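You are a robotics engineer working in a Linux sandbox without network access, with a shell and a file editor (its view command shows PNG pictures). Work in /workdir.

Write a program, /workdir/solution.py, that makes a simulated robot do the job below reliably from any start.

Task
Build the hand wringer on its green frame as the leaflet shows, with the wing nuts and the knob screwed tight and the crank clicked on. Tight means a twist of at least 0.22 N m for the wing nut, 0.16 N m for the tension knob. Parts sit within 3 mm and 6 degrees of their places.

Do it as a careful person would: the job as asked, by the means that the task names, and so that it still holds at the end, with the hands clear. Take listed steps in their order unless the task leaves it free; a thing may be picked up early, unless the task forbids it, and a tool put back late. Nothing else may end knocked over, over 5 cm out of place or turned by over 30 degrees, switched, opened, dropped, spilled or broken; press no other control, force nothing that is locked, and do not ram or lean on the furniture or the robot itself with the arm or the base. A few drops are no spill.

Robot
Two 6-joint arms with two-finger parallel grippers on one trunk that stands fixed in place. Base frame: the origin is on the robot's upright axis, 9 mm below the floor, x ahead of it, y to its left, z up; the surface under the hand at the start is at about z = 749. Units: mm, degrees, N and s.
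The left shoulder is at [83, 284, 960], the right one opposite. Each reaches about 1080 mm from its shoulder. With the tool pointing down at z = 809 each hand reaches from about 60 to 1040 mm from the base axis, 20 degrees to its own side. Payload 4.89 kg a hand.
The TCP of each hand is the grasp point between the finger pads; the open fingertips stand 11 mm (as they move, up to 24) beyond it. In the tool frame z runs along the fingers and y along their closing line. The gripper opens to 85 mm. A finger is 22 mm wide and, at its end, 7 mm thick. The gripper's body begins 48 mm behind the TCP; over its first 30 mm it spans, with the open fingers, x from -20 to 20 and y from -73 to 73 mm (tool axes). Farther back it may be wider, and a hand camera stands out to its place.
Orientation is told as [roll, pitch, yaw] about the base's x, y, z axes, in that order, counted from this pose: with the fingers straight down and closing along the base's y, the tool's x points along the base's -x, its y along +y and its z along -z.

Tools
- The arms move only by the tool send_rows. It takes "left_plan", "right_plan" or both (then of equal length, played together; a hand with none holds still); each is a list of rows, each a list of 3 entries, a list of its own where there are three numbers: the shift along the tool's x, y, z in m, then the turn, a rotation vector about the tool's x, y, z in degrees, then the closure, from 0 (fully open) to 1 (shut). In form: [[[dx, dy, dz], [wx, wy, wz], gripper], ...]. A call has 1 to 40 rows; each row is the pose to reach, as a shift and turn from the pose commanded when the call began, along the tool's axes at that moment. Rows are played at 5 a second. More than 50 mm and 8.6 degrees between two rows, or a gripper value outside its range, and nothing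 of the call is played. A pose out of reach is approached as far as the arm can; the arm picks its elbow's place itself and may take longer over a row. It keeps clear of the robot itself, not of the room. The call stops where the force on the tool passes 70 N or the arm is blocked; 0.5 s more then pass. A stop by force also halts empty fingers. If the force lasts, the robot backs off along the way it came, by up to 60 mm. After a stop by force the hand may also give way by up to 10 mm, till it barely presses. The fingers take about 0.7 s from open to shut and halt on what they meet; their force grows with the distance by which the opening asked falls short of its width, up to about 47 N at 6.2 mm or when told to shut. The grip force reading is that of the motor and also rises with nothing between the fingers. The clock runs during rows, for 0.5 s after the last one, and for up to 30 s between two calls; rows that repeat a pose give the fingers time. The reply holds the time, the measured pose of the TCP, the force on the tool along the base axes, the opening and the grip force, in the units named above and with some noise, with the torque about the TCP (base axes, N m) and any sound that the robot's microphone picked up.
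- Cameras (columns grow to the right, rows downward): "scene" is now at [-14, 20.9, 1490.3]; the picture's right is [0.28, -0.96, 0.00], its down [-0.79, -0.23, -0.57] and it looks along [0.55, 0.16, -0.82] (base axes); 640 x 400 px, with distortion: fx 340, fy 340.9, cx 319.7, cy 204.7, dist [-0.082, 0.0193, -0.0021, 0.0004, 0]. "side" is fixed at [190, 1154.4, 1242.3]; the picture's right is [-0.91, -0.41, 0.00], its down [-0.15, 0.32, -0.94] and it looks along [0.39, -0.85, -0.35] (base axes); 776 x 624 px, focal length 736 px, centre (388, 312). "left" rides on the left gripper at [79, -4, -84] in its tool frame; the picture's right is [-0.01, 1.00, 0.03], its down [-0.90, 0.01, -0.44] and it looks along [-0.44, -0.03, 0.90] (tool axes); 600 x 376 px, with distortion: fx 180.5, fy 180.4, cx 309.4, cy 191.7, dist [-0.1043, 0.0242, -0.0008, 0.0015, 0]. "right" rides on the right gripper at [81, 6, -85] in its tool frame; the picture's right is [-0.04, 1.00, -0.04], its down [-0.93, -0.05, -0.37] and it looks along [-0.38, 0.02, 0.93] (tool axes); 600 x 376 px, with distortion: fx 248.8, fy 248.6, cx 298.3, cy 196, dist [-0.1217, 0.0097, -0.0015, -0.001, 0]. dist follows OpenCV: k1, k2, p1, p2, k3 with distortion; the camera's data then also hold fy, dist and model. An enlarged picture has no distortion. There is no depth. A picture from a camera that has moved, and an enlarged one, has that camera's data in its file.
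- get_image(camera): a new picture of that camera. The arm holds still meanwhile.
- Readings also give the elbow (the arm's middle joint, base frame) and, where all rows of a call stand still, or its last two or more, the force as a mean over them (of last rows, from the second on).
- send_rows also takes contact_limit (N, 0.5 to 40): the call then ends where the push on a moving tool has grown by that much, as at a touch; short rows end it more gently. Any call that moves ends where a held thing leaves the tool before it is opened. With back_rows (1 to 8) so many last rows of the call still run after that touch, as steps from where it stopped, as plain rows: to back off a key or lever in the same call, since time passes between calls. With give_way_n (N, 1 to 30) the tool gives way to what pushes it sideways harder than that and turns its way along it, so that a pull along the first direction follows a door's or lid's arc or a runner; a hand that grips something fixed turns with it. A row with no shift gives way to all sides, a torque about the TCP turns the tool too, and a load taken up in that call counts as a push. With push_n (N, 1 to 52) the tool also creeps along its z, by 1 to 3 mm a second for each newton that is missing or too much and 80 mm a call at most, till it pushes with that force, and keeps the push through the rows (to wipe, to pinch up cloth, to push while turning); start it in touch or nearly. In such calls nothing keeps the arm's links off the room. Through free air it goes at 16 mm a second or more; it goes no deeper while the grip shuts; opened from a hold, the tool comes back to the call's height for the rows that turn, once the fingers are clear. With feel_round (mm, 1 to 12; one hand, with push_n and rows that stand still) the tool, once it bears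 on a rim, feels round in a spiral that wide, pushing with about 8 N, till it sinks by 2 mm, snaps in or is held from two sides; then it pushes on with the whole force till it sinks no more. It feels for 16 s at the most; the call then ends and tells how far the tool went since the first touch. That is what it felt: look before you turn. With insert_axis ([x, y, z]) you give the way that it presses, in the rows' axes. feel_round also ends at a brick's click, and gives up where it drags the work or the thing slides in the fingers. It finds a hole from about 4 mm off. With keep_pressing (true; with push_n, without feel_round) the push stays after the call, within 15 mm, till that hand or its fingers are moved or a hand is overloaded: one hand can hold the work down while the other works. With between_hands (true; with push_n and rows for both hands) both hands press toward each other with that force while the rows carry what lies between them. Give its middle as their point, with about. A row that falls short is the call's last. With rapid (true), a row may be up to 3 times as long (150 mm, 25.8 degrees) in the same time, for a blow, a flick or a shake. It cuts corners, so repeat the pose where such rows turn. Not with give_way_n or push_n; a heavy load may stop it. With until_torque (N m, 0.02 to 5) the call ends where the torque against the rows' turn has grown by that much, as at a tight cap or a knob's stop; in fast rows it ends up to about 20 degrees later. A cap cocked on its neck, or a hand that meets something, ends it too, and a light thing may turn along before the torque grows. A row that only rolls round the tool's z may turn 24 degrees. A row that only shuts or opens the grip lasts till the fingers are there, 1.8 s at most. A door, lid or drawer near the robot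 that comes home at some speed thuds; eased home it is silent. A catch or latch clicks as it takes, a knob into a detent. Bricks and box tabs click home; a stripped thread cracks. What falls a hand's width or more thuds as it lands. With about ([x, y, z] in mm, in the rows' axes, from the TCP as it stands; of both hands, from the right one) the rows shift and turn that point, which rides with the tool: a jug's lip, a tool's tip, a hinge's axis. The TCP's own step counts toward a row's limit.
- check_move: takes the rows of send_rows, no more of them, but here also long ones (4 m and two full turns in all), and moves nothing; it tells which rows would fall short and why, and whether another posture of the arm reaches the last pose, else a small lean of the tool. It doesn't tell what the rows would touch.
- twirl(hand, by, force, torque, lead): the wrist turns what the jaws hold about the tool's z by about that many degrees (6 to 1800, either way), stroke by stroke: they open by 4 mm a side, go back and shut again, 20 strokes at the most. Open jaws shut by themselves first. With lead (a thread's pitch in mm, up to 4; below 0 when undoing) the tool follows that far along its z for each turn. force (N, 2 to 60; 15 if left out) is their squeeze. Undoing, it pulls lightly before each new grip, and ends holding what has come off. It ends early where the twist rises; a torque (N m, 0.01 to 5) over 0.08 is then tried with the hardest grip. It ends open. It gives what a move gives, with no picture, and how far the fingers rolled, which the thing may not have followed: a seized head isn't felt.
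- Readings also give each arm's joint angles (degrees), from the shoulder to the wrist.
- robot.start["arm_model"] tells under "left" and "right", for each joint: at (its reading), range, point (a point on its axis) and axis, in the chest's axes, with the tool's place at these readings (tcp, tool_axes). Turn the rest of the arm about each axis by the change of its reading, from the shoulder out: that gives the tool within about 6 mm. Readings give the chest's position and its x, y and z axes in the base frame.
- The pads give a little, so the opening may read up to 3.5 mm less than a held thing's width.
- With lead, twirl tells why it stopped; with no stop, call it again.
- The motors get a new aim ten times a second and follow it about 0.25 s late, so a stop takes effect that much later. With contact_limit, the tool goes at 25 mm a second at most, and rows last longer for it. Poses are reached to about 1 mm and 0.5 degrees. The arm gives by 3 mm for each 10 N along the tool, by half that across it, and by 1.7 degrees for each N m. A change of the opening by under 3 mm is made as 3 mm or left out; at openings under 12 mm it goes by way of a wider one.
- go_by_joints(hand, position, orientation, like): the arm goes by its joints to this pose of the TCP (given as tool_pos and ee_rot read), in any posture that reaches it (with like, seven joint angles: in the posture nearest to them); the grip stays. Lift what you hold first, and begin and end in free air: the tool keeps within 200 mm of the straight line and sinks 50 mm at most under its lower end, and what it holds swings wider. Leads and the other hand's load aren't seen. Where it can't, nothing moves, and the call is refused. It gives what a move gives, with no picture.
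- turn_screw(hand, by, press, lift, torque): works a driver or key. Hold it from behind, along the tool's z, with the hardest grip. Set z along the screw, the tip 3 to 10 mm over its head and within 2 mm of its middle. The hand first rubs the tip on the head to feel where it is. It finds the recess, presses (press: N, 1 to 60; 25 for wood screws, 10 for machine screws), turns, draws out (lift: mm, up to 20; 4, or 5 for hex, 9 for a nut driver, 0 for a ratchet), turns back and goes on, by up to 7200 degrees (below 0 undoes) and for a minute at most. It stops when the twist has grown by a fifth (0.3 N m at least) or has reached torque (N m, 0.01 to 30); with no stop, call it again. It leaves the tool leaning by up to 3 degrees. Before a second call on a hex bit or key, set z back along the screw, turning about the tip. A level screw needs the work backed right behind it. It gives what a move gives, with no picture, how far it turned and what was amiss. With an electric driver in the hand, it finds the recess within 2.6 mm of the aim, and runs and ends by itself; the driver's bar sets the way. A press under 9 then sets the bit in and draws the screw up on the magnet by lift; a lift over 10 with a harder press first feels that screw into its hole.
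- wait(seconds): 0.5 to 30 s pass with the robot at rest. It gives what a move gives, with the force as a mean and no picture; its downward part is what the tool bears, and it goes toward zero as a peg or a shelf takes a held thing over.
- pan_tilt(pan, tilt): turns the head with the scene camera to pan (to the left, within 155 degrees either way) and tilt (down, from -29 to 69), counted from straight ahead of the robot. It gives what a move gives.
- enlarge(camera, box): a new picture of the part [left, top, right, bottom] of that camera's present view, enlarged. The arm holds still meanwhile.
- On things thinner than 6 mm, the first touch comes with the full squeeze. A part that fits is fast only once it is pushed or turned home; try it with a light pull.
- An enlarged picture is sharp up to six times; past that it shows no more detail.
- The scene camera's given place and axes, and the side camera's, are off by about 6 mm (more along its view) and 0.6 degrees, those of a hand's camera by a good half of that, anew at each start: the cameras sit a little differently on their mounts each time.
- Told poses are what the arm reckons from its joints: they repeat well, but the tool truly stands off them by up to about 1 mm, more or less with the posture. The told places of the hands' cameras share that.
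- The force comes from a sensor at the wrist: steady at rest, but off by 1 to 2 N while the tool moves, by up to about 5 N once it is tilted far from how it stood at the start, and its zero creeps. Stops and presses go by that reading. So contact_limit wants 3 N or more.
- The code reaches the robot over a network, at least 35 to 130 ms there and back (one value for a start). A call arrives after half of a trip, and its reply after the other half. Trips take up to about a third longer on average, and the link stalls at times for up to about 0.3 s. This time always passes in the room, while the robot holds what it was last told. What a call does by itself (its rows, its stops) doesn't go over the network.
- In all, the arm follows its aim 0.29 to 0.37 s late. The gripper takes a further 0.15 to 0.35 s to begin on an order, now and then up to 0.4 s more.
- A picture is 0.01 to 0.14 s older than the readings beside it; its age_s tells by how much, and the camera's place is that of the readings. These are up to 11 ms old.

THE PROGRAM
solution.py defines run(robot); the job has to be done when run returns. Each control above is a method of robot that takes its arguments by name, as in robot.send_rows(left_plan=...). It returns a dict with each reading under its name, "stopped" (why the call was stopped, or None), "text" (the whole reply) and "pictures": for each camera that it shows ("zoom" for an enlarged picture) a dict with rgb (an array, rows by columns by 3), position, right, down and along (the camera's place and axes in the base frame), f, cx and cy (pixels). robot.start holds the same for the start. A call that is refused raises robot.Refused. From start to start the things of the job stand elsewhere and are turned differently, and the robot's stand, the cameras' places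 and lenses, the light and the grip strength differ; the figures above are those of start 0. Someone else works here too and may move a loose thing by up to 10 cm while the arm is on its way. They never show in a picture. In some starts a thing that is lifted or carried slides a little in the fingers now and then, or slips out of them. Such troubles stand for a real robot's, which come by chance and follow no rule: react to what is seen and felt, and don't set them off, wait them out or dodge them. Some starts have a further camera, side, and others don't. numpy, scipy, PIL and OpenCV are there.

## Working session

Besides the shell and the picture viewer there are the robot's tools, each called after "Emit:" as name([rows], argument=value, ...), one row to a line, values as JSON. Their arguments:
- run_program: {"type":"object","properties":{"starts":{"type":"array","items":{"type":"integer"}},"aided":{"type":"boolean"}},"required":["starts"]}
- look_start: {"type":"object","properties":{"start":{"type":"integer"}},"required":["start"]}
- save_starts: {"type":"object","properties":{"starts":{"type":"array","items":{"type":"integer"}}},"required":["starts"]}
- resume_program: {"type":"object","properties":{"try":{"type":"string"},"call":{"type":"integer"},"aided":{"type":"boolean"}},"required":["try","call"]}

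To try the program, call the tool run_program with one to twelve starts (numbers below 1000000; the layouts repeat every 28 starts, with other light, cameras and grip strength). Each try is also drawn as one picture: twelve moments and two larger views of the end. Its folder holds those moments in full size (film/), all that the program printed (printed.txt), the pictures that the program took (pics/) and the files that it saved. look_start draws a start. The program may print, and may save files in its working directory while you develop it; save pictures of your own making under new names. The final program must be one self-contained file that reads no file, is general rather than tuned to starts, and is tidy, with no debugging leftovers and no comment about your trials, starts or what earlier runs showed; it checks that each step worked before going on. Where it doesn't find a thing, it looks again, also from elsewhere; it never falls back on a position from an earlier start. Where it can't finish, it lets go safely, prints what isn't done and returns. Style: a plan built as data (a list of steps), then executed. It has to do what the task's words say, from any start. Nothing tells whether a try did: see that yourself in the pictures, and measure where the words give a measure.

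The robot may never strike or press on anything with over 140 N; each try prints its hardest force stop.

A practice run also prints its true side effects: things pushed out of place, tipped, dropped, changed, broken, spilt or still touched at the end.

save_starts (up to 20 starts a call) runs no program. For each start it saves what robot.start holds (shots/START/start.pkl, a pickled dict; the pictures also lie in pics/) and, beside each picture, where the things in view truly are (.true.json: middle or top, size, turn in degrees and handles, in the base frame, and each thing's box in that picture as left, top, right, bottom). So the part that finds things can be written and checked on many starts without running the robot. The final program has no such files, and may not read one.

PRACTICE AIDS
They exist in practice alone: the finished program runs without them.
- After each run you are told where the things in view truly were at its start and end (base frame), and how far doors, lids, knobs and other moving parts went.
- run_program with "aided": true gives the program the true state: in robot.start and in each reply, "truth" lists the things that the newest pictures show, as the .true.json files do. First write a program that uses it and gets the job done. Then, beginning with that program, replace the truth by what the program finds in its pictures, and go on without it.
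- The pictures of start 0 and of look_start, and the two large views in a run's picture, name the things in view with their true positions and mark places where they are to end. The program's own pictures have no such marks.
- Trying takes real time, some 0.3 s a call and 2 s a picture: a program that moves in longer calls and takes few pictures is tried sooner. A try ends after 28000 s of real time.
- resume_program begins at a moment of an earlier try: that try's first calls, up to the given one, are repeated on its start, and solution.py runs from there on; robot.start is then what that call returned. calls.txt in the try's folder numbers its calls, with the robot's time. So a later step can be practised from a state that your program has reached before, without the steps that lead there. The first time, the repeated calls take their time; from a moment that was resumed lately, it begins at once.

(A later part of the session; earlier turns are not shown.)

```bash
cd /workdir/dev && cat PARTS && wc -l p*.py && cat p2_parts.py
```

```text
p1_geom.py p2_parts.py p3_robot.py p4_see.py p5_world.py p5b_survey.py p6_hand.py p7_job.py
   379 p1_geom.py
   275 p2_parts.py
   204 p3_robot.py
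   254 p4_see.py
   204 p5_world.py
   275 p5b_survey.py
   442 p6_hand.py
   461 p7_job.py
     7 plot.py
  2501 total


# ---------------------------------------------------------------- the gripper

X, Y, Z = np.eye(3)
FULL_GAP = 85.0


def fingertip(gap):
    """How far the fingertips stand beyond the TCP at this opening."""
    return math.sqrt(57.5 ** 2 - (37 - (FULL_GAP - gap) / 2) ** 2) - 33


def slab(half, outline):
    return np.array([(x, y, z) for y, z in outline for x in pm(half)], float)


@functools.lru_cache(None)
def gripper(gap, whole=True):
    """The gripper in the tool's axes, at an opening of whole millimetres; if whole, with its wrist and camera."""
    y, t = gap / 2, fingertip(gap)
    swing = math.asin(37 / 57.5) - math.asin((37 - (FULL_GAP - gap) / 2) / 57.5)
    ky = 30.6 + 31.5 * math.cos(swing) + 3.75 * math.sin(swing)
    kz = -83.5 + 31.5 * math.sin(swing) - 3.75 * math.cos(swing)
    finger = [box(pm(11), (y, y + 7), (t - 37.5, t)),
              slab(7.5, [(y + 7, t - 4), (y + 12.5, t - 6), (y + 13, t - 38), (y + 7, t - 38)]),
              slab(13.5, [(y + 7, t - 42), (y + 28, t - 44), (y + 31, t - 49), (ky + 6, kz), (ky, kz - 6), (ky - 6, kz)]),
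              slab(19.5, [(y + 2, t - 43), (y + 8, t - 38), (y + 14, t - 44), (19, -82), (8, -77)]),
              slab(7, [(25, -90), (ky, kz - 6), (ky, kz + 6), (25, -78)])]
    body = [np.vstack([box(pm(17), pm(24), (-60,)), lathe([(39, -100), (39, -145)], sides=12)]),
            box(pm(17), pm(20), (-60, -50.5)),
            lathe([(41, -145), (41, -200)], sides=12), box((-55, -30), pm(25), (-130, -85)),
            apply(shift(86, 0, -94) @ turn(y=-25), box(pm(19), pm(21), pm(17))), box((35, 80), pm(8), (-130, -98))]
    return Shape(mirrored(finger, 1) + (body if whole else body[:2]), step=5.0)


PADS = Shape(mirrored([box((9.4, 9.5), (45.3, 50.7), (-25, 10.1))], 1),      # the open pads' grey sides and far edges
             [(box(pm(9.5), (side * 42.4,), (-25, 10.1))[[0, 1, 3, 1]], -side * Y) for side in (1, -1)], step=1.5)


@dataclass(eq=False)
class Grasp:
    pose: np.ndarray      # of the tool, in the part's axes
    width: float
    cost: float = 0.0
    slack: float = 13.0   # how much wider the fingers open

    @property
    def opening(self):
        return min(FULL_GAP, self.width + self.slack)

    def narrow(self):
        return replace(self, slack=7.0)


ALL_ROUND = tuple(range(-180, 180, 15))


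def pinches(points, closing, width, beyond, tilts=(0,), approach=-Z):
    """Grasps that close through one of the points and whose fingertips reach so far beyond it; the tool is
    tilted about the closing line, and either way round. Earlier points and depths are the better ones."""
    found = []
    for (i, point), (j, depth), tilt in itertools.product(enumerate(points), enumerate(beyond), tilts):
        z = turn(*closing * tilt)[:3, :3] @ approach
        T = shift(*(point + z * (depth - fingertip(width))))
        T[:3, :3] = np.c_[np.cross(closing, z), closing, z]
        found += [Grasp(T @ turn(z=spin), width, 0.5 * i + j + abs(tilt) / 15) for spin in (0, 180)]
    return found


def along(ys, z):
    return [(0, y, z) for y in ys]


# ---------------------------------------------------------------- the wringer
# The frame's axes: x across it, y along the rollers toward the gears, z up from the table under its middle.

POST_Y, POST_TOP, SLOT_FLOOR, STUD_TOP = 105.0, 198.0, 58.0, 226.3
GREY_AXIS, WHITE_AXIS, BAR_TOP, BRIDGE_TOP = 82.0, 127.5, 191.0, 210.0
STUDS = ((-26.0, POST_Y), (26.0, -POST_Y))


def rim(radius, at, axis=2, side=1):
    return lathe([(radius, 0)], at, axis, 16), side * np.eye(3)[axis]


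def peg(radius, bottom, top, x=0.0, y=0.0, chamfer=1.2):
    return lathe([(radius, bottom), (radius, top - chamfer), (radius - chamfer, top)], (x, y, 0), sides=16)


def frame_shape():
    post = np.vstack([box((10.5, 36), (100, 110), (SLOT_FLOOR, POST_TOP - 5)), box((13.5, 36), (101.5, 108.5), (POST_TOP,))])
    solids = mirrored([post, box((30.2, 83.8), (73.2, 99.8), (73, 80)), peg(3.5, 80, 91.3, 60, 82)], 0, 1)
    solids += mirrored([box(pm(36), (100, 110), (8, SLOT_FLOOR)), box(pm(19.8), (88, 91), (8, 12))], 1)
    solids += mirrored([box((28, 31), pm(59.8), (8, 12)), box((32.8, 36.6), (110, 149), (50, 60)),
                        box((24, 32.8), (110, 117), (50, 59))], 0)
    solids += [box(pm(44.6), (-121.8, 150.5), (0, 8)), box(pm(36.6), (110, 149), (8, 50)),
               box(pm(36.6), (149, 152.3), (50, 60.5))]
    for x, y in STUDS:
        solids += [peg(4, POST_TOP, STUD_TOP, x, y, 1.0), peg(3.85, POST_TOP, 208.3, -x, y)]
    return Shape(solids, step=3.0)


def bearing_solids():
    horn = np.vstack([box((10.3, 18), (5.7, 11.7), (14,)), box((11.8, 18), (7.1, 11.7), (23,))])
    return [box(pm(10), pm(5.7), (0, 14))] + mirrored([box(pm(18), (5.7, 11.7), (0, 14))], 1) + mirrored([horn], 0, 1)


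def roller_solids():
    return [lathe([(21, -91.5), (23, -89.5), (23, 89.5), (21, 91.5)], axis=1, sides=32),
            lathe([(9.9, -120.5), (9.9, 120.5)], axis=1), lathe([(25.8, 120.5), (25.8, 132.5)], axis=1)]


def pan_outline(inset, z):
    corner = np.array([(19.9, 79.9, z)]) + (6 - inset) * np.array([X, unit(X + Y), Y])
    return np.vstack([corner, corner[::-1] * [-1, 1, 1], corner * [-1, -1, 1], corner[::-1] * [1, -1, 1]])


def nut_solids():
    outline = ((6, 1.8), (11.5, 1.8), (19.8, 12), (19.8, 21.3), (12.8, 21.3), (6, 10))
    return [lathe([(9, 0), (9, 11)])] + mirrored([np.array([(x, y, z) for x, z in outline for y in pm(1.8)])], 0)


def knob_solids():
    head = lathe([(10.2, 44.6), (19.1, 48.4), (19.1, 59), (17.6, 60.5)], sides=36)
    lobes = 1 + 0.04 * np.cos(6 * np.arctan2(head[:, 1:2], head[:, :1])) * [1, 1, 0]
    return [head * lobes, lathe([(4, 0), (4.9, 1), (4.9, 44.6)], sides=16)]


def leaflet_shape():
    lean = turn(y=30)
    cells = [box((0,), (y, y + 134.4), (z, z + 87))[[0, 1, 3, 2]] for y in (-201.6, -67.2, 67.2) for z in (8, 95, 182)]
    return Shape([apply(lean, box((0, 2), pm(210), (0, 297)))], [(apply(lean, cell), -lean[:3, 0]) for cell in cells], step=6.0)


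def spins(step, height=0.0):
    """Turns about z in these steps; with a height, also those of a part of that height turned upside down."""
    flips = [UPRIGHT] + [shift(z=height) @ turn(y=180)] * bool(height)
    return [flip @ turn(z=angle) for flip in flips for angle in range(0, 360, step)]


UPRIGHT = np.eye(4)


@dataclass(eq=False)
class Kind:
    name: str
    paints: str                   # of its solids, in order; the last one is for all the rest
    shape: Shape
    detail: Shape = None          # its shape with inner walls or coils, where only these tell how it lies
    count: int = 1
    twins: tuple = (UPRIGHT,)     # turns that leave it the same
    faces: tuple = (UPRIGHT,)     # turns from its own axes to the ways in which it lies; it is set down on the first
    tumbled: tuple = ()           # further ways in which it may come to lie
    toppling: tuple = ()          # leans from which it topples onto the first face, or toward it
    holds: tuple = ()             # grasps with which it is fitted
    others: tuple = ()            # further grasps, to move it or to turn it over on the table
    raised: float = 0.0           # how far above the table it is kept
    round: bool = False           # whether its turn about its own z is of no account
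    play: float = 90.0            # how far a round thing may be turned against the fingers that take it
    ragged: float = 0.0           # the share of its outline that shows no edge
    wrench: Grasp = None          # the grasp with which it is screwed down
    pitch: float = 0.0

    def __post_init__(self):
        self.detail = self.detail or self.shape
        self.faces = [self.resting(face, self.raised) for face in self.faces]
        self.tumbled = [self.resting(face, 0) for face in self.tumbled]
        self.toppling = [self.resting(face, 0) for face in self.toppling]

    def resting(self, face, height):
        x, y, _ = apply(face, self.shape.centre)
        return shift(-x, -y, height - apply(face, self.shape.corners)[:, 2].min()) @ face


LITTLE = (0, -15, 15)
SLIGHT = LITTLE + (-30, 30)
HALFWAY = (-45, 45, -37, 37, -53, 53)

FRAME = Kind("frame", "green", frame_shape())
UPPER_FRAME = Shape([solid for solid in FRAME.shape.solids if solid[:, 2].max() > 15], step=6.0)
PAN = Kind(
    "drip pan", "steel", Shape([np.vstack([pan_outline(0, 0), pan_outline(0, 21.7)])], [(pan_outline(2, 21.7), Z)]),
    detail=Shape([box(pm(23.9), pm(83.9), (0, 2))] + mirrored([box((23.9, 25.9), pm(82), (0, 21.7))], 0)
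                 + mirrored([box(pm(22), (83.9, 85.9), (0, 21.7))], 1)),
    twins=spins(180), tumbled=[turn(x=180), turn(x=90), turn(y=90)],
    holds=pinches(along((22, 10, 35), 15), X, 52, (6,), LITTLE),
    others=pinches(along((0, 45), 15), X, 52, (6,), SLIGHT) + pinches(along((66,), 11), X, 52, (6, 1.5), ALL_ROUND)
    + pinches(along((0, 35), 7), X, 52, (6,), SLIGHT, Z)
    + pinches([(-14, y, 11) for y in (0, 70)], Z, 21.7, (6,), (0,) + HALFWAY, X))
PALE = Kind(
    "pale bearing block", "wood", Shape(bearing_solids(), step=1.0),
    count=2, twins=spins(180), tumbled=[turn(x=90), turn(y=90), turn(x=180)],
    holds=pinches([(0, 0, 9.5)], Y, 23.4, (4.5, 1.5, -0.5), SLIGHT + (-45, 45, -53, 53)),
    others=pinches([(0, 0, 9.5)], Y, 23.4, (4.5, 0), ALL_ROUND) + pinches([(0, 0, 9.5)], X, 36, (4.5, 0), ALL_ROUND))
DARK = Kind(
    "dark bearing block", "brown",
    Shape([solid * [1, 1, -1] + [0, 0, 23] for solid in bearing_solids()] + [peg(5.2, 23, 34, chamfer=2)], step=1.0),
    count=2, twins=spins(180), tumbled=[turn(x=90), turn(y=90), turn(x=126), turn(y=143.4)],
    holds=pinches([(0, 0, 17)], Y, 23.4, (4,), SLIGHT),
    others=pinches([(0, 0, 16)], Y, 23.4, (5, 0), ALL_ROUND) + pinches([(0, 0, 16)], X, 36, (5, 0), ALL_ROUND))
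SPRING = Kind(
    "coil spring", "wire", Shape([lathe([(9, 1), (9, 27)])], [rim(6.8, (0, 0, 27)), rim(6.8, (0, 0, 1), side=-1)], step=1.0),
    detail=Shape([lathe([(9, z), (9, z + 3)]) for z in range(0, 26, 5)], step=1.5),
    count=2, twins=spins(30, 28), tumbled=[turn(x=90)], raised=1.0, round=True, ragged=0.15,
    holds=pinches([(0, 0, 17)], Y, 18.4, (5,), SLIGHT),
    others=pinches([(0, 0, 16)], Y, 18.4, (5, 0, -1.5), ALL_ROUND))
GREY = Kind(
    "grey roller", "grey steel", Shape(roller_solids() + [lathe([(6.3, -139), (6.3, -120.5)], axis=1)]),
    tumbled=[turn(x=0.8)], raised=4.9,
    holds=[grasp for grasp in pinches(along((12, -12), 0), X, 46, (11,), pm(15) + pm(22))      # its near end in view
           if grasp.pose[1, 3] * grasp.pose[1, 0] > 0 < grasp.pose[2, 0]])
WHITE = Kind("white roller", "white steel", Shape(roller_solids()), tumbled=[turn(x=0.8)], raised=4.9, holds=GREY.holds)
BAR = Kind(
    "pressure bar", "brown", Shape([box(pm(14.8), pm(98.4), (0, 12))] + mirrored([box(pm(9.7), (98.4, 115.2), (0, 12))], 1)),
    twins=spins(180, 12), tumbled=[turn(y=90)], toppling=[turn(y=40)],
    holds=pinches(along((0, 20, 40), 7), X, 30, (4.5, 2), LITTLE),
    others=pinches(along((60, 80), 7), X, 30, (4.5, 0), SLIGHT) + pinches([(-8, y, 6) for y in (0, 60)], Z, 12, (4,), (0,), X))
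GUARD = Kind(
    "gear guard", "red",
    Shape([box(pm(31.9), (12.4, 14.9), (0, 107.7)), box(pm(29.4), (-14.9, 12.4), (105.2, 107.7))]
          + mirrored([box((29.4, 31.9), (-14.9, 12.4), (0, 107.7))], 0)),
    tumbled=[turn(x=90), turn(x=-90), turn(y=90), turn(y=-90), turn(x=180)],
    holds=pinches([(0, 3, 97)], X, 64, (8,), SLIGHT),
    others=pinches([(0, 0, 95), (0, 0, 80)], X, 64, (8, 4), ALL_ROUND)
    + pinches([(-22, 0, 99), (22, 0, 99)], Y, 29.8, (8,), ALL_ROUND))
BRIDGE = Kind(
    "top bridge", "green",
    Shape([box(pm(13.9), pm(93.6), (0, 12)), lathe([(13, 12), (13, 20)])] + mirrored([box(pm(35.9), (93.6, 116.4), (0, 12))], 1),
          [rim(4.75, (x, y, 12)) for x in pm(26) for y in pm(POST_Y)] + [rim(6.6, (0, 0, 20))]),
    twins=spins(180), tumbled=[turn(x=175.6), turn(x=90), turn(y=90)], toppling=[turn(y=40)],
    holds=pinches(along((0, 20, 40), 7), X, 28, (4.5, 2), LITTLE),
    others=pinches(along((60, 75), 7), X, 28, (4.5, 0), SLIGHT) + pinches(along((101,), 6), X, 72, (4, -4.5), ALL_ROUND)
    + pinches(along((25, 60), 5), X, 28, (4.5,), LITTLE, Z) + pinches([(-6, y, 6) for y in pm(30)], Z, 12, (8,), (0,), X))
NUT = Kind(
    "wing nut", "brass", Shape(nut_solids(), [rim(3.9, (0, 0, 0), side=-1), rim(3.9, (0, 0, 11))], step=1.0),
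    count=2, twins=spins(180), faces=[UPRIGHT] + [turn(x=90) @ turn(z=roll) for roll in (0, -21, 21)],
    tumbled=[turn(x=125), turn(x=180)], toppling=[turn(x=36), turn(x=155)], round=True, play=7,
    holds=pinches([(0, 0, 10.5)], X, 39.8, (1.3, -0.2, -1.9, -3.5), (0,) + HALFWAY),
    others=pinches([(0, 0, 15)], X, 39.8, (2.2, 1), (-118, 118)) + pinches([(0, 0, 19)], X, 39.8, (7,), (-90, 90))
    + pinches([(0, 0, 15)], X, 39.8, (2.2,), (-168, 168)),
    wrench=pinches([(0, 0, 16.5)], X, 39.8, (8,))[0], pitch=1.25)
KNOB = Kind(
    "tension knob", "black steel", Shape(knob_solids(), step=1.0),
    twins=spins(60), faces=[turn(x=90) @ turn(z=90), turn(x=90)], tumbled=[turn(x=72), turn(x=180)], round=True,
    holds=[grasp for grasp in pinches([(0, 0, 55)], Y, 38.9, (8,), HALFWAY) if grasp.pose[2, 0] < 0],      # its shaft in view
    others=pinches([(0, 0, 55)], Y, 38.9, (8, -4), ALL_ROUND) + pinches([(0, 0, 30), (0, 0, 15)], Y, 9.8, (4,), ALL_ROUND)
    + pinches([(0, 12, 53.5)], Z, 14, (4,), SLIGHT, -Y),
    wrench=pinches([(0, 0, 55)], Y, 38.9, (12,))[0], pitch=1.5)
BOARD = Kind(
    "feed board", "wood", Shape([box(pm(26), pm(97), (0, 12))], [rim(4.25, (0, y, 12)) for y in pm(82)]),
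    count=2, twins=spins(180), tumbled=[turn(y=90)], toppling=[turn(y=40)],
    holds=[grasp for depth, tilts in ((4.5, (0,)), (2.5, pm(15)), (0, pm(30)), (-1.5, pm(37)))
           for grasp in pinches(along((0, 25, -25, 50, -50), 7), X, 52, (depth,), tilts)],
    others=pinches(along((75,), 7), X, 52, (4.5, 0), SLIGHT) + pinches([(-16, y, 6) for y in (0, *pm(60))], Z, 12, (8,), (0,), X))
CRANK = Kind(
    "crank", "red red wood",
    Shape([lathe([(12.8, -23.5), (12.8, 0)], axis=1), box((0, 65.5), (-21.8, -12.2), pm(4.8)),
           lathe([(8.8, -21.8), (13, -32), (13, -76), (9, -82)], (58, 0, 0), axis=1)],
          [(box(pm(5.85), (0,), pm(5.85))[[0, 1, 3, 2]], Y)], step=1.5),
    tumbled=[turn(y=180)],
    holds=[g for side in (-Z, Z) for g in pinches([(58, -45, 0), (58, -62, 0)], X, 26, (10, 7, 5), SLIGHT, side)],
    others=[g for side in (-Z, Z) for g in pinches([(28, -17, 0)], Y, 9.8, (9, 4), SLIGHT, side)
            + pinches([(0, -12, 0)], Y, 23.5, (8, 4), SLIGHT, side)])
SQUARE = Shape([np.vstack([box(pm(5.5), (-17.3, 0), pm(5.5)), box(pm(4), (-18.8,), pm(4))]),      # the grey roller's end
                lathe([(9.9, 0), (9.9, 3.5)], axis=1)], step=0.7)
STAND = Kind(
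    "wooden stand", "wood", Shape([box(pm(26), pm(26), (0, 3.3)), box(pm(20), pm(20), (3.3, 24))]),
    twins=spins(90), faces=[UPRIGHT, turn(x=180)])
CRADLE = Kind("cradle", "wood", Shape([box(pm(20), pm(49), (0, 5))] + mirrored([box(pm(72), (48, 62), (0, 8))], 1)))
LEAFLET = Kind("leaflet", "print", leaflet_shape())
ROLLERS = (GREY, WHITE)
FACING = (FRAME, LEAFLET)      # these face the robot
LOOSE = (GUARD, BRIDGE, CRANK, BOARD, BAR, GREY, WHITE, PAN, KNOB, STAND, DARK, NUT, PALE, SPRING)
```

```bash
cd /workdir/dev && cat p6_hand.py
```

```text
# ---------------------------------------------------------------- taking, turning over and setting down

MOST_LEAN = 56.0


@dataclass
class Way:
    """A way to hold a part, and where it is then brought."""
    cost: float
    arm: Arm
    grasp: Grasp
    goal: np.ndarray = None      # the pose to which the part is first carried
    seat: np.ndarray = None      # in the frame's axes
    release: float = 0.0         # how far above the seat the hand must let go


def strain(arm, tool):
    """How awkward the pose is for the arm."""
    posture = -tool[2, 2] > math.cos(math.radians(MOST_LEAN)) and arm.posture(tool)
    if not posture or abs(posture[1]) > 168:
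        return math.inf
    return max(0, -arm.side * posture[0] - 20) / 30 + abs(posture[1]) / 90 + 3 * (1 + tool[2, 2]) + 4 * arm.dazzled


def lowest(tool, gap):
    return apply(tool, gripper(round(gap)).corners)[:, 2].min()


def tool_for(kind, pose, grasp):
    """The tool's pose for a grasp of a lying thing. However a round thing has rolled, the fingers close as nearly
    level as it allows, and go no deeper than level ones."""
    if not kind.round or abs(pose[2, 2]) > 0.5:
        return pose @ grasp.pose
    roll = wrap(heading(pose[2]) + 90 - heading(grasp.pose[:3, 1]), 180)
    level, tool = (pose @ turn(z=angle) @ grasp.pose for angle in (roll, np.clip(roll, -kind.play, kind.play)))
    return lifted(tool, lowest(level, grasp.width) - lowest(tool, grasp.width))


def is_rolled(kind, pose):
    """Whether it is a wing nut that has rolled onto the tip of one wing."""
    return kind is NUT and abs(pose[2, 0]) > 0.2 and abs(pose[2, 2]) < 0.5


@functools.lru_cache(None)
def fits_round(kind, grasp):
    """Whether the open hand goes round the part without touching it."""
    return all(distance(gripper(round(grasp.opening)), backed(grasp.pose, k), kind.shape, UPRIGHT, 2) > 1.5 for k in (0, 15, 30))


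def serves(kind, face, grasp):
    """Whether a part on this face, on a bare table, can be taken or set down with this grasp."""
    tool = tool_for(kind, face, grasp)
    return (-tool[2, 2] > math.cos(math.radians(MOST_LEAN)) and lowest(tool, grasp.width) > 1.25
            and lowest(tool, grasp.opening) > 1.25 and fits_round(kind, grasp))


@functools.lru_cache(None)
def turnings(kind):
    """The faces by way of which a part can be turned upright, the nearest to upright first. Each comes with the
    grasps that set it down on that face, and with those that take it on from there."""
    grasps = (*kind.holds, *kind.others)
    found = [(face, [g for g in grasps if serves(kind, face, g)], ()) for face in kind.faces[:1] + kind.toppling]
    left = kind.faces[1:2] + kind.tumbled
    for _ in range(3):
        useful = set(kind.holds).union(*(setting for _, setting, _ in found))
        onward = [[g for g in grasps if g in useful and any(serves(kind, face @ twin, g) for twin in kind.twins)]
                  for face in left]
        found += [(face, [g for g in grasps if serves(kind, face, g)], taking) for face, taking in zip(left, onward) if taking]
        left = [face for face, taking in zip(left, onward) if not taking]
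    return found


def breadths(thing):
    """How broad the lying thing is, degree by degree round it."""
    return np.ptp([thing.corners @ turn(z=yaw)[:3, 0] for yaw in range(180)], axis=1)


def rough_grasps(thing):
    """Grasps that close on a thing any way round, just above where it lies; on a long one also toward its ends."""
    radius = thing.kind.shape.radius
    for yaw in np.argmin(breadths(thing)) + np.arange(0, 180, 15):
        closing, lengthwise = turn(z=yaw)[:3, :2].T
        reach = (thing.corners - thing.centre) @ closing
        middle, width = thing.centre + closing * (reach.min() + reach.max()) / 2, np.ptp(reach)
        points = [middle] + [middle + lengthwise * way for way in pm(radius - 55) if radius > 80]
        for grasp in pinches(points, closing, width, (9,), SLIGHT + HALFWAY) if width < FULL_GAP - 10 else ():
            rise = thing.corners[:, 2].min() - lowest(grasp.pose, width / 2)
            for height in np.arange(1, min(np.ptp(thing.corners[:, 2]) / 2, 10), 4):
                yield Grasp(inv(thing.pose) @ lifted(grasp.pose, rise + height), width, grasp.cost + width / 10 + height, 9)


class Handler(Surveyor):
    def hover(self, arm, thing, tool, gap, margin):
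        """The pose behind this one from which the hand looks at the thing and comes at it; None if there is no room."""
        lengths = (0, 15, 30, 45, 60, 75, 90) + (125, 160) * bool(thing.kind.shape.radius > 70)
        free = list(itertools.takewhile(lambda T: self.is_clear(arm, [T], gap, margin, skip=[thing], floor=False),
                                        (backed(tool, length) for length in lengths)))
        return free[-1] if len(free) > 4 else None

    def outward(self, pose):
        """The direction that leads from this pose away from the frame's side."""
        across = self.frame.pose[:3, 0]
        return across * np.sign(across @ (pose - self.frame.pose)[:3, 3])

    def lift_off(self, arm, thing, tool, grasp, margin=1.0):
        """The way by which the thing is lifted: straight up, out of its guides or out from under the frame; or None."""
        if thing.caught:
            way = between(tool, lifted(tool, thing.caught), 15)
            return way if self.is_clear(arm, way, grasp.width, margin, skip=[thing]) else None
        load = Load(thing, grasp, inv(grasp.pose))
        touching = [other for other in self.things if other is not self.frame and other is not thing
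                    and distance(thing.kind.shape, tool @ load.pose, other.kind.shape, other.pose, 3) < 3]
        for steps in (((0, 15), (0, 30), (0, 45)), ((0, 8), (15, 12), (30, 15), (45, 15), (60, 20), (75, 30))):
            way = [shift(*self.outward(tool) * out + Z * up) @ tool for out, up in steps]
            if self.is_clear(arm, way, grasp.width, margin, load=load, skip=touching) \
                    and (not touching or self.is_clear(arm, way, grasp.width, margin, skip=[thing])):
                return way
        return None

    def can_take(self, arm, thing, pose, grasp, margin=2.5):
        """If the hand has room to take the thing at this pose with this grasp, the way by which it lifts it."""
        tool = tool_for(thing.kind, pose, grasp)
        misses = sum(np.less(apart(tool @ spin, other), (20, 7.5)).all() for other in self.misses for spin in spins(180))
        if misses > 1 or (is_rolled(thing.kind, pose) and grasp.pose[2, 2] > 0.2):
            return None
        return (lowest(tool, grasp.width) > self.table + margin - 1.25
                and fits_round(thing.kind, grasp) and self.hover(arm, thing, tool, grasp.opening, margin) is not None
                and self.lift_off(arm, thing, tool, grasp, margin - 1.5))

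    def takes(self, thing, pose, ways):
        """Those ways in which the thing can be taken, the best first, each with the twin pose that it applies to."""
        rated = [(way.cost + strain(way.arm, tool_for(thing.kind, pose @ twin, way.grasp)), way, pose @ twin)
                 for way, twin in itertools.product(ways, thing.kind.twins)]
        rated = [(cost + more, way, twin, grasp) for cost, way, twin in rated
                 for more, grasp in ((0, way.grasp), (4, way.grasp.narrow))]
        for cost, way, twin, grasp in sorted(rated, key=lambda r: r[0]):
            lift = cost + way.cost < math.inf and self.can_take(way.arm, thing, twin, grasp)
            if lift:
                if way.goal is None or self.can_carry(way.arm, thing, way.goal, grasp, lift[-1]):
                    yield replace(way, grasp=grasp), twin, cost
                else:
                    way.cost = math.inf

    def free_spots(self, thing):
        """Bare places on the table for setting the thing down, the roomy and near ones first."""
        low, high = self.area.min(0), self.area.max(0)
        spots = np.array([(x, y) for x in np.arange(low[0], high[0], 20) for y in np.arange(low[1], high[1], 20)])
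        sides = ConvexHull(self.area).equations
        radius = thing.kind.shape.radius
        inside = -(spots @ sides[:, :2].T + sides[:, 2]).max(1)
        others = np.vstack([apply(t.pose, t.kind.shape.skin[::2])[:, :2] for t in self.things if t is not thing])
        room = KDTree(others).query(spots)[0]
        detour = np.linalg.norm(spots - thing.centre[:2], axis=1) + np.linalg.norm(spots - self.frame.centre[:2], axis=1)
        worth = np.minimum(room, 110) + 0.4 * np.minimum(inside, 130) - 0.08 * detour
        found = []
        for spacing, most in ((55, 6), (130, 18), (55, 28)):
            for k in np.argsort(-worth):
                if inside[k] > 0.6 * radius and room[k] > min(radius + 10, 50) and len(found) < most \
                        and all(np.linalg.norm(spots[k] - spot) > spacing for spot in found):
                    found.append(spots[k])
        return found

    def rests(self, thing, face):
        """Poses on this face in which the thing has room on the table."""
        for spot, yaw in itertools.product(self.free_spots(thing), range(0, 360, 30)):
            rest = shift(*spot, self.table) @ turn(z=yaw) @ face
            if all(distance(thing.kind.shape, lifted(rest, height), t.kind.shape, t.pose, 10) >= 10
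                   for height in (0, 65) for t in self.things if t is not thing):
                yield rest

    def can_carry(self, arm, thing, goal, grasp, tool):
        """Whether the thing, held with this grasp, can be carried to the goal from this pose of the tool."""
        return self.route(arm, tool, goal @ grasp.pose, grasp.width, Load(thing, grasp, inv(grasp.pose))) is not None

    def can_put(self, arm, thing, rest, grasp, tool):
        return (strain(arm, rest @ grasp.pose) < math.inf and self.can_take(arm, thing, rest, grasp)
                and self.is_clear(arm, [lifted(rest, up) @ grasp.pose for up in (12, 25, 40)], grasp.width, 4, skip=[thing])
                and self.can_carry(arm, thing, lifted(rest, 25), grasp, tool))

    def relay(self, thing, suits, faces):
        """How to set the thing down elsewhere, upright in a pose that suits, or else on another of these faces, nearer to
        upright: a way to take it now, the twin pose that this applies to and the new pose. None if there is no way."""
        def ways(grasps):
            return [Way(grasp.cost * 0.3, arm, grasp) for arm in self.arms for grasp in grasps]
        for face, setting, taking in faces:
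            firsts = list(itertools.islice(self.takes(thing, thing.pose, ways(setting)), 40))
            for rest in self.rests(thing, face) if firsts else ():
                if (suits(rest) if face is thing.kind.faces[0]
                        else not taking or next(self.takes(thing, rest, ways(taking)), None)):
                    for way, twin, _ in firsts:
                        if self.can_put(way.arm, thing, rest, way.grasp, lifted(tool_for(thing.kind, twin, way.grasp), 45)):
                            return way, twin, rest
        return None

    def locate(self, arm, thing, reaches=(10, 7, 4, 3, 2, 1, 0.6), least=0.5):
        """Measures a lying thing anew from where the hand is; returns whether it is there."""
        kind, picture = thing.kind, arm.look(thing.corners)
        screens = self.screens(picture, arm, thing)
        alike_from_behind = kind in (GUARD, *ROLLERS) and thing.pose[2, 2] > 0.99
        flips = spins(180) if alike_from_behind else [UPRIGHT]
        pose, support = max((refine_lying([picture], kind, thing.pose @ flip, reaches, screens, True) for flip in flips),
                            key=lambda fit: evidence(picture, kind.shape, fit[0], screens) - apart(fit[0], thing.pose)[1] / 4)
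        say(" locate", thing.kind.name, arm.name, support, six_of(inv(thing.pose) @ pose))
        case("locate", self, arm, picture, thing, thing.pose, pose)
        if support < least - kind.ragged:
            return False
        thing.pose = pose
        return True

    def pick(self, arm, thing, grasp):
        name = thing.kind.name
        self.go(arm, self.hover(arm, thing, tool_for(thing.kind, thing.pose, grasp), grasp.opening, 2.5), grasp.opening)
        if not self.locate(arm, thing):
            thing.state = "lost"
            raise Trouble("the %s is not where it was" % name)
        lift, tool = self.can_take(arm, thing, thing.pose, grasp, 0.5), tool_for(thing.kind, thing.pose, grasp)
        if not lift or apart(tool, arm.pose)[1] > 40:
            raise Trouble("the %s has to be taken in another way" % name)
        self.misses.append(tool)
        arm.move(backed(tool, 42))
        touched = arm.feel_to(tool, 7, 5)
        if not touched and thing.kind is NUT and abs(thing.pose[2, 2]) < 0.3:      # a wing's tip may lie on the table
            arm.feel_to(lifted(tool, -7), 4, 1)
            arm.move(lifted(arm.aim, -4 * abs(tool[2, 1])))
            arm.set_gap(grasp.width - 5)
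        if not touched and arm.gap > grasp.width - 4:
            arm.set_gap(0)
        say(" grip", touched, arm.gap, grasp.width, six_of(inv(tool) @ arm.pose), arm.force)
        if touched or abs(arm.gap - grasp.width) > 4 or not self.locate(arm, thing, (3, 2, 1, 0.6), 0.57):
            thing.state = "lost"
            arm.set_gap(max(grasp.opening, arm.gap + 5))
            arm.retreat(70)
            raise Trouble("the fingers did not close on the " + name)
        self.misses.pop()
        arm.load, thing.state = Load(thing, grasp, inv(arm.pose) @ thing.pose, arm.gap), "held"
        thing.caught = 0.0
        if arm.follow(lift, contact_limit=25):
            self.let_go(arm, "lost")
            raise Trouble("the %s does not come free" % name)

    def measure_load(self, arm, also=()):
        """Measures how the load lies in the fingers, where it may have sunk and swung; returns the picture,
        which also holds the other points."""
        load = arm.load
        shape = load.thing.kind.shape
        picture = arm.look(np.vstack([apply(arm.pose @ load.pose, shape.corners), *also]), 15)
        screens = self.screens(picture, arm)
        pads = shift(z=fingertip(arm.gap) - 6)
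        ray, down = unit(pads[:3, 3] - arm.mount[:3, 3]), -arm.pose[2, :3]
        if load.thing.kind is SPRING:      # its coils show neither a slight tilt nor its distance well
            spread, tilts = (0.3, 0.3, 3, 0.05, 0.05, 0.05, 6), (0,)
        else:
            roll = 10 if load.thing.kind is CRANK else 0.5      # about its round handle
            spread, tilts = (1 + 2 * abs(down[0]), 0.5, 4, roll, 20, 0.7, 1), np.arange(-45, 46, min(5, 170 / shape.radius))

        def held(x):
            return pads @ motion(x[:6]) @ inv(pads) @ load.pose

        def place(x, _):
            return inv(arm.mount) @ shift(*ray * x[6]) @ held(x)
        guesses = sorted((np.r_[down * sunk, 0, tilt, 0, 0] for sunk in (0, 3, 6, 9) for tilt in tilts),
                         key=lambda x: promise(picture, shape, place(x, picture), screens[-1:]))[-4:]
        fits = [fit_edges([picture], shape, place, spread, (3, 2, 1, 0.6), screens, x) for x in [0] + guesses]
        fit = max(fits, key=lambda fit: fit.merit + 0.03 * (fit is fits[0]))
        fit = shaken(fit, [picture], shape, place, spread, screens)
        say(" in hand", [round(float(f.merit), 2) for f in fits + [fit]], fit.support, fit.x, truth(self, load.thing, arm.pose @ held(fit.x)))
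        case("held", self, arm, picture, load.thing, picture.tool @ load.pose, picture.tool @ held(fit.x))
        shown, whole = (len(shown_edges(picture, shape, inv(arm.mount) @ load.pose, some)[0]) for some in (screens, screens[-1:]))
        if shown <= 0.6 * whole: say("  hidden", shown, whole)      # dev
        if fit.support > 0.45 and shown > 0.6 * whole:
            load.pose = held(fit.x)
        return picture

    def bring(self, arm, pose):
        """Carries the load to this pose; a long one is first checked well above it, as its ends may have swung."""
        load = arm.load
        radius = load.thing.kind.shape.radius
        above = load.tool_at(lifted(pose, 0.6 * radius))
        if radius > 45 and self.is_clear(arm, [above], arm.gap, 2, load=load) and self.way_to(arm, above):
            self.go(arm, above)
            self.measure_load(arm)
        if not self.is_clear(arm, [load.tool_at(pose)], arm.gap, 0.5):
            raise Trouble("the %s has slid too far in the fingers" % load.thing.kind.name)
        self.go(arm, load.tool_at(pose))

    def let_go(self, arm, state, back=50, ease=None):
        load, arm.load = arm.load, None
        load.thing.pose, load.thing.state = arm.pose @ load.pose, state
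        arm.set_gap(load.gap + (ease or load.grasp.slack))
        say(" let go", arm.gap, arm.force, arm.reply.get("heard"))
        toward_wall = -arm.aim[:3, 2] @ self.frame.pose[:3, 0]
        arm.retreat(min(back, 85 / max(toward_wall, 0.1)))

    def set_down(self, arm, rest):
        load = arm.load
        self.bring(arm, lifted(rest, 25))
        self.measure_load(arm)
        arm.feel_to(load.tool_at(lifted(rest, 25)), 10, 5)
        if not arm.feel_to(load.tool_at(lifted(rest, 5)), 5, 5):
            arm.feel_to(load.tool_at(lifted(rest, -1.5)), 4, 1.5)
        say(" set down", six_of(inv(rest) @ arm.pose @ load.pose), arm.force)
        self.let_go(arm, "loose")
        load.thing.pose = rest

    def is_open(self, spot, thing):
        """Whether a hand has room to lean every way over this spot of the table."""
        tools = [shift(*spot, self.table + 30) @ turn(*lean) @ DOWN for lean in 25 * np.array([X, -X, Y, -Y])]
        return any(self.is_clear(arm, tools, FULL_GAP, 3, skip=[thing], floor=False) for arm in self.arms)

    def way_out(self, arm, load, goals):
        """The shifts by which the hand draws a thing, just above what it lies on and with as much room as it finds,
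        as near as it gets to one of the goals; and how far from that it ends."""
        thing, tool = load.thing, load.thing.pose @ load.grasp.pose
        height = 14 if distance(thing.kind.shape, thing.pose, FRAME.shape, self.frame.pose, 3) < 3 else 4
        ways, front, seen = [(math.inf, [])], [(0, math.inf, (0, 0), [shift(z=height)])], {(0, 0)}
        while front and len(seen) < 450 and ways[-1][0] > 20:
            _, far, cell, way = heapq.heappop(front)
            ways += [(far, way + [shift(*cell, 3)])] * (math.hypot(*cell) > 70)
            for x, y in set(itertools.product(*((v - 20, v, v + 20) for v in cell))) - seen:
                seen.add((x, y))
                steps = [shift((x + cell[0]) / 2, (y + cell[1]) / 2, height), shift(x, y, height)]
                room = min(self.clearance(arm, step @ tool, load.grasp.width, load, limit=20, floor=False) or 0 for step in steps)
                if room >= min(math.hypot(x, y) / 20, 6):
                    left = np.linalg.norm(goals - thing.centre[:2] - (x, y), axis=1).min()
                    heapq.heappush(front, (left + 600 / room, left, (x, y), way + steps))
        return min(ways, key=lambda way: way[0])[::-1]

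    def draw_out(self, thing):
        """Pinches a cramped thing any way round and draws it to an open spot; returns whether there was a way."""
        spots = [spot for spot in self.free_spots(thing) if np.linalg.norm(spot - thing.centre[:2]) > 80]
        goals, plans = np.array([spot for spot in spots if self.is_open(spot, thing)] or spots), []
        ways = [(grasp.cost + strain(arm, thing.pose @ grasp.pose), arm, grasp)
                for grasp in rough_grasps(thing) for arm in self.arms]
        for cost, arm, grasp in sorted(ways, key=lambda way: way[0]):
            hover = self.hover(arm, thing, thing.pose @ grasp.pose, grasp.opening, 1.5) if cost < math.inf else None
            if hover is not None:
                steps, far = self.way_out(arm, Load(thing, grasp, inv(grasp.pose)), goals)
                plans += [(far, arm, grasp, hover, steps)] * bool(steps)
                if far <= 20 or len(plans) > 9:
                    break
        if not plans:
            return False
        far, arm, grasp, hover, steps = min(plans, key=lambda plan: plan[0])
        say("draw out", thing.kind.name, arm.name, grasp.width, grasp.cost, len(steps), far, steps[-1][:2, 3])
        tool = thing.pose @ grasp.pose
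        self.go(arm, hover, grasp.opening)
        if self.locate(arm, thing):
            tool = shift(*(thing.pose @ grasp.pose - tool)[:2, 3]) @ tool
            thing.state = "lost"
            arm.move(backed(tool, 42))
            arm.feel_to(tool, 6, 5)
            arm.set_gap(breadths(thing).min() - 2.5 if thing.kind in (PALE, DARK) else 0)      # a finger can wedge between horns
            if arm.gap > 1.5:
                arm.follow([step @ arm.aim for step in steps], contact_limit=12)
            thing.pose = arm.pose @ inv(grasp.pose)
            arm.set_gap(max(grasp.opening, arm.gap + 8))
            arm.retreat(70)
        self.things.remove(thing)
        self.find_again(thing.kind, thing.centre)
        return True

    def in_the_way(self, thing):
        """The fewest of the loose parts round the thing without which a hand would have room to take it."""
        grasps = {grasp for _, setting, _ in turnings(thing.kind) for grasp in setting}
        ways = [Way(0, arm, grasp) for arm in self.arms for grasp in grasps]
        near = sorted((other for other in self.things if other.state == "loose" and other is not thing and other.kind.others),
                      key=lambda other: distance(other.kind.shape, other.pose, thing.kind.shape, thing.pose, 300))[:4]
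        cleared = copy.copy(self)
        for group in (group for size in range(4) for group in itertools.combinations(near, size)):
            cleared.things = [other for other in self.things if other not in group]
            if next(cleared.takes(thing, thing.pose, ways), None):
                return group
        return ()

    def rearrange(self, things, ways):
        """Moves one of the things so that it can be taken in one of the ways, or else moves a part out of its way."""
        def aims():
            for thing in things:
                yield thing, lambda rest: next(self.takes(thing, rest, ways), None), turnings(thing.kind)
            for thing in things:
                for other in self.in_the_way(thing):
                    yield other, lambda rest: apart(rest, thing.pose)[0] > 200 + other.kind.shape.radius, turnings(other.kind)[:1]
        for thing, suits, faces in aims():
            move = self.relay(thing, suits, faces)
            if move:
                way, thing.pose, rest = move
                say("relay", thing.kind.name, way.arm.name, way.grasp.width, way.grasp.slack, way.grasp.cost, rest[:3, 3], rest[2, :3])
                self.pick(way.arm, thing, way.grasp)
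                self.set_down(way.arm, rest)
                if not self.locate(way.arm, thing):
                    self.things.remove(thing)
                    self.find_again(thing.kind, thing.centre)
                return
        if not any(self.draw_out(thing) for thing in things):
            for thing, other in itertools.product(things, self.things):      # they or their neighbours may lie otherwise
                if other.state == "loose" and distance(thing.kind.shape, thing.pose, other.kind.shape, other.pose, 5) < 5:
                    other.state = "lost"
            raise Trouble("there is no room to take the " + things[0].kind.name)

    def fetch(self, kind, ways):
        """Gets a part of this kind into a hand in one of the ways, and returns that way."""
        if not ways:
            raise Trouble("no hand gets to the place of the " + kind.name)
        for _ in range(5):
            if not self.of(kind, "loose") and not self.find_again(kind, self.frame.centre):
                raise Stubborn("no %s is in sight" % kind.name)
            things = [thing for thing in self.of(kind, "loose") if thing.caught] or self.of(kind, "loose")
            steady = [thing for thing in things if not is_rolled(kind, thing.pose)]
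            direct = [(thing, *take) for thing in steady for take in itertools.islice(self.takes(thing, thing.pose, ways), 1)]
            if direct:
                thing, way, thing.pose, _ = min(direct, key=lambda d: d[3])
                self.pick(way.arm, thing, way.grasp)
                return way
            self.rearrange(things, ways)
        raise Trouble("the %s does not come to lie as it should" % kind.name)

    def free_hand(self, arm):
        """After some trouble: sets down what the hand still holds, and gets it clear of everything."""
        load, arm.load = arm.load, None
        arm.follow([arm.aim], 0 if load else None, settle=3)
        if load and arm.gap > 1.5:
            arm.load, load.gap, load.grasp, thing = load, arm.gap, Grasp(inv(load.pose), arm.gap), load.thing
            lay_well = thing.kind is not NUT and thing.corners[:, 2].min() < self.table + 7
            rests = itertools.chain([thing.pose] * bool(lay_well), self.rests(thing, thing.kind.faces[0]))
            self.set_down(arm, next((rest for rest in rests if self.can_put(arm, thing, rest, load.grasp, arm.aim)), thing.pose))
            if self.inspect(thing) <= 0:
                thing.state = "lost"
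            return
        if load:
            load.thing.pose, load.thing.state = arm.pose @ load.pose, "lost"
        elif arm.closure == 1 and arm.gap > 1.5:
            arm.set_gap(arm.gap + 12)
        if not self.is_clear(arm, [arm.aim], FULL_GAP, 8):
            arm.feel_to(backed(arm.aim, 50), 15, 5)

    def leave_load(self, arm):
        """Lowers what the hand still holds till something bears it, and lets go."""
        if arm.load:
            arm.feel_to(lifted(arm.aim, self.table - arm.aim[2, 3]), 5, 5)
            self.let_go(arm, "lost")
```

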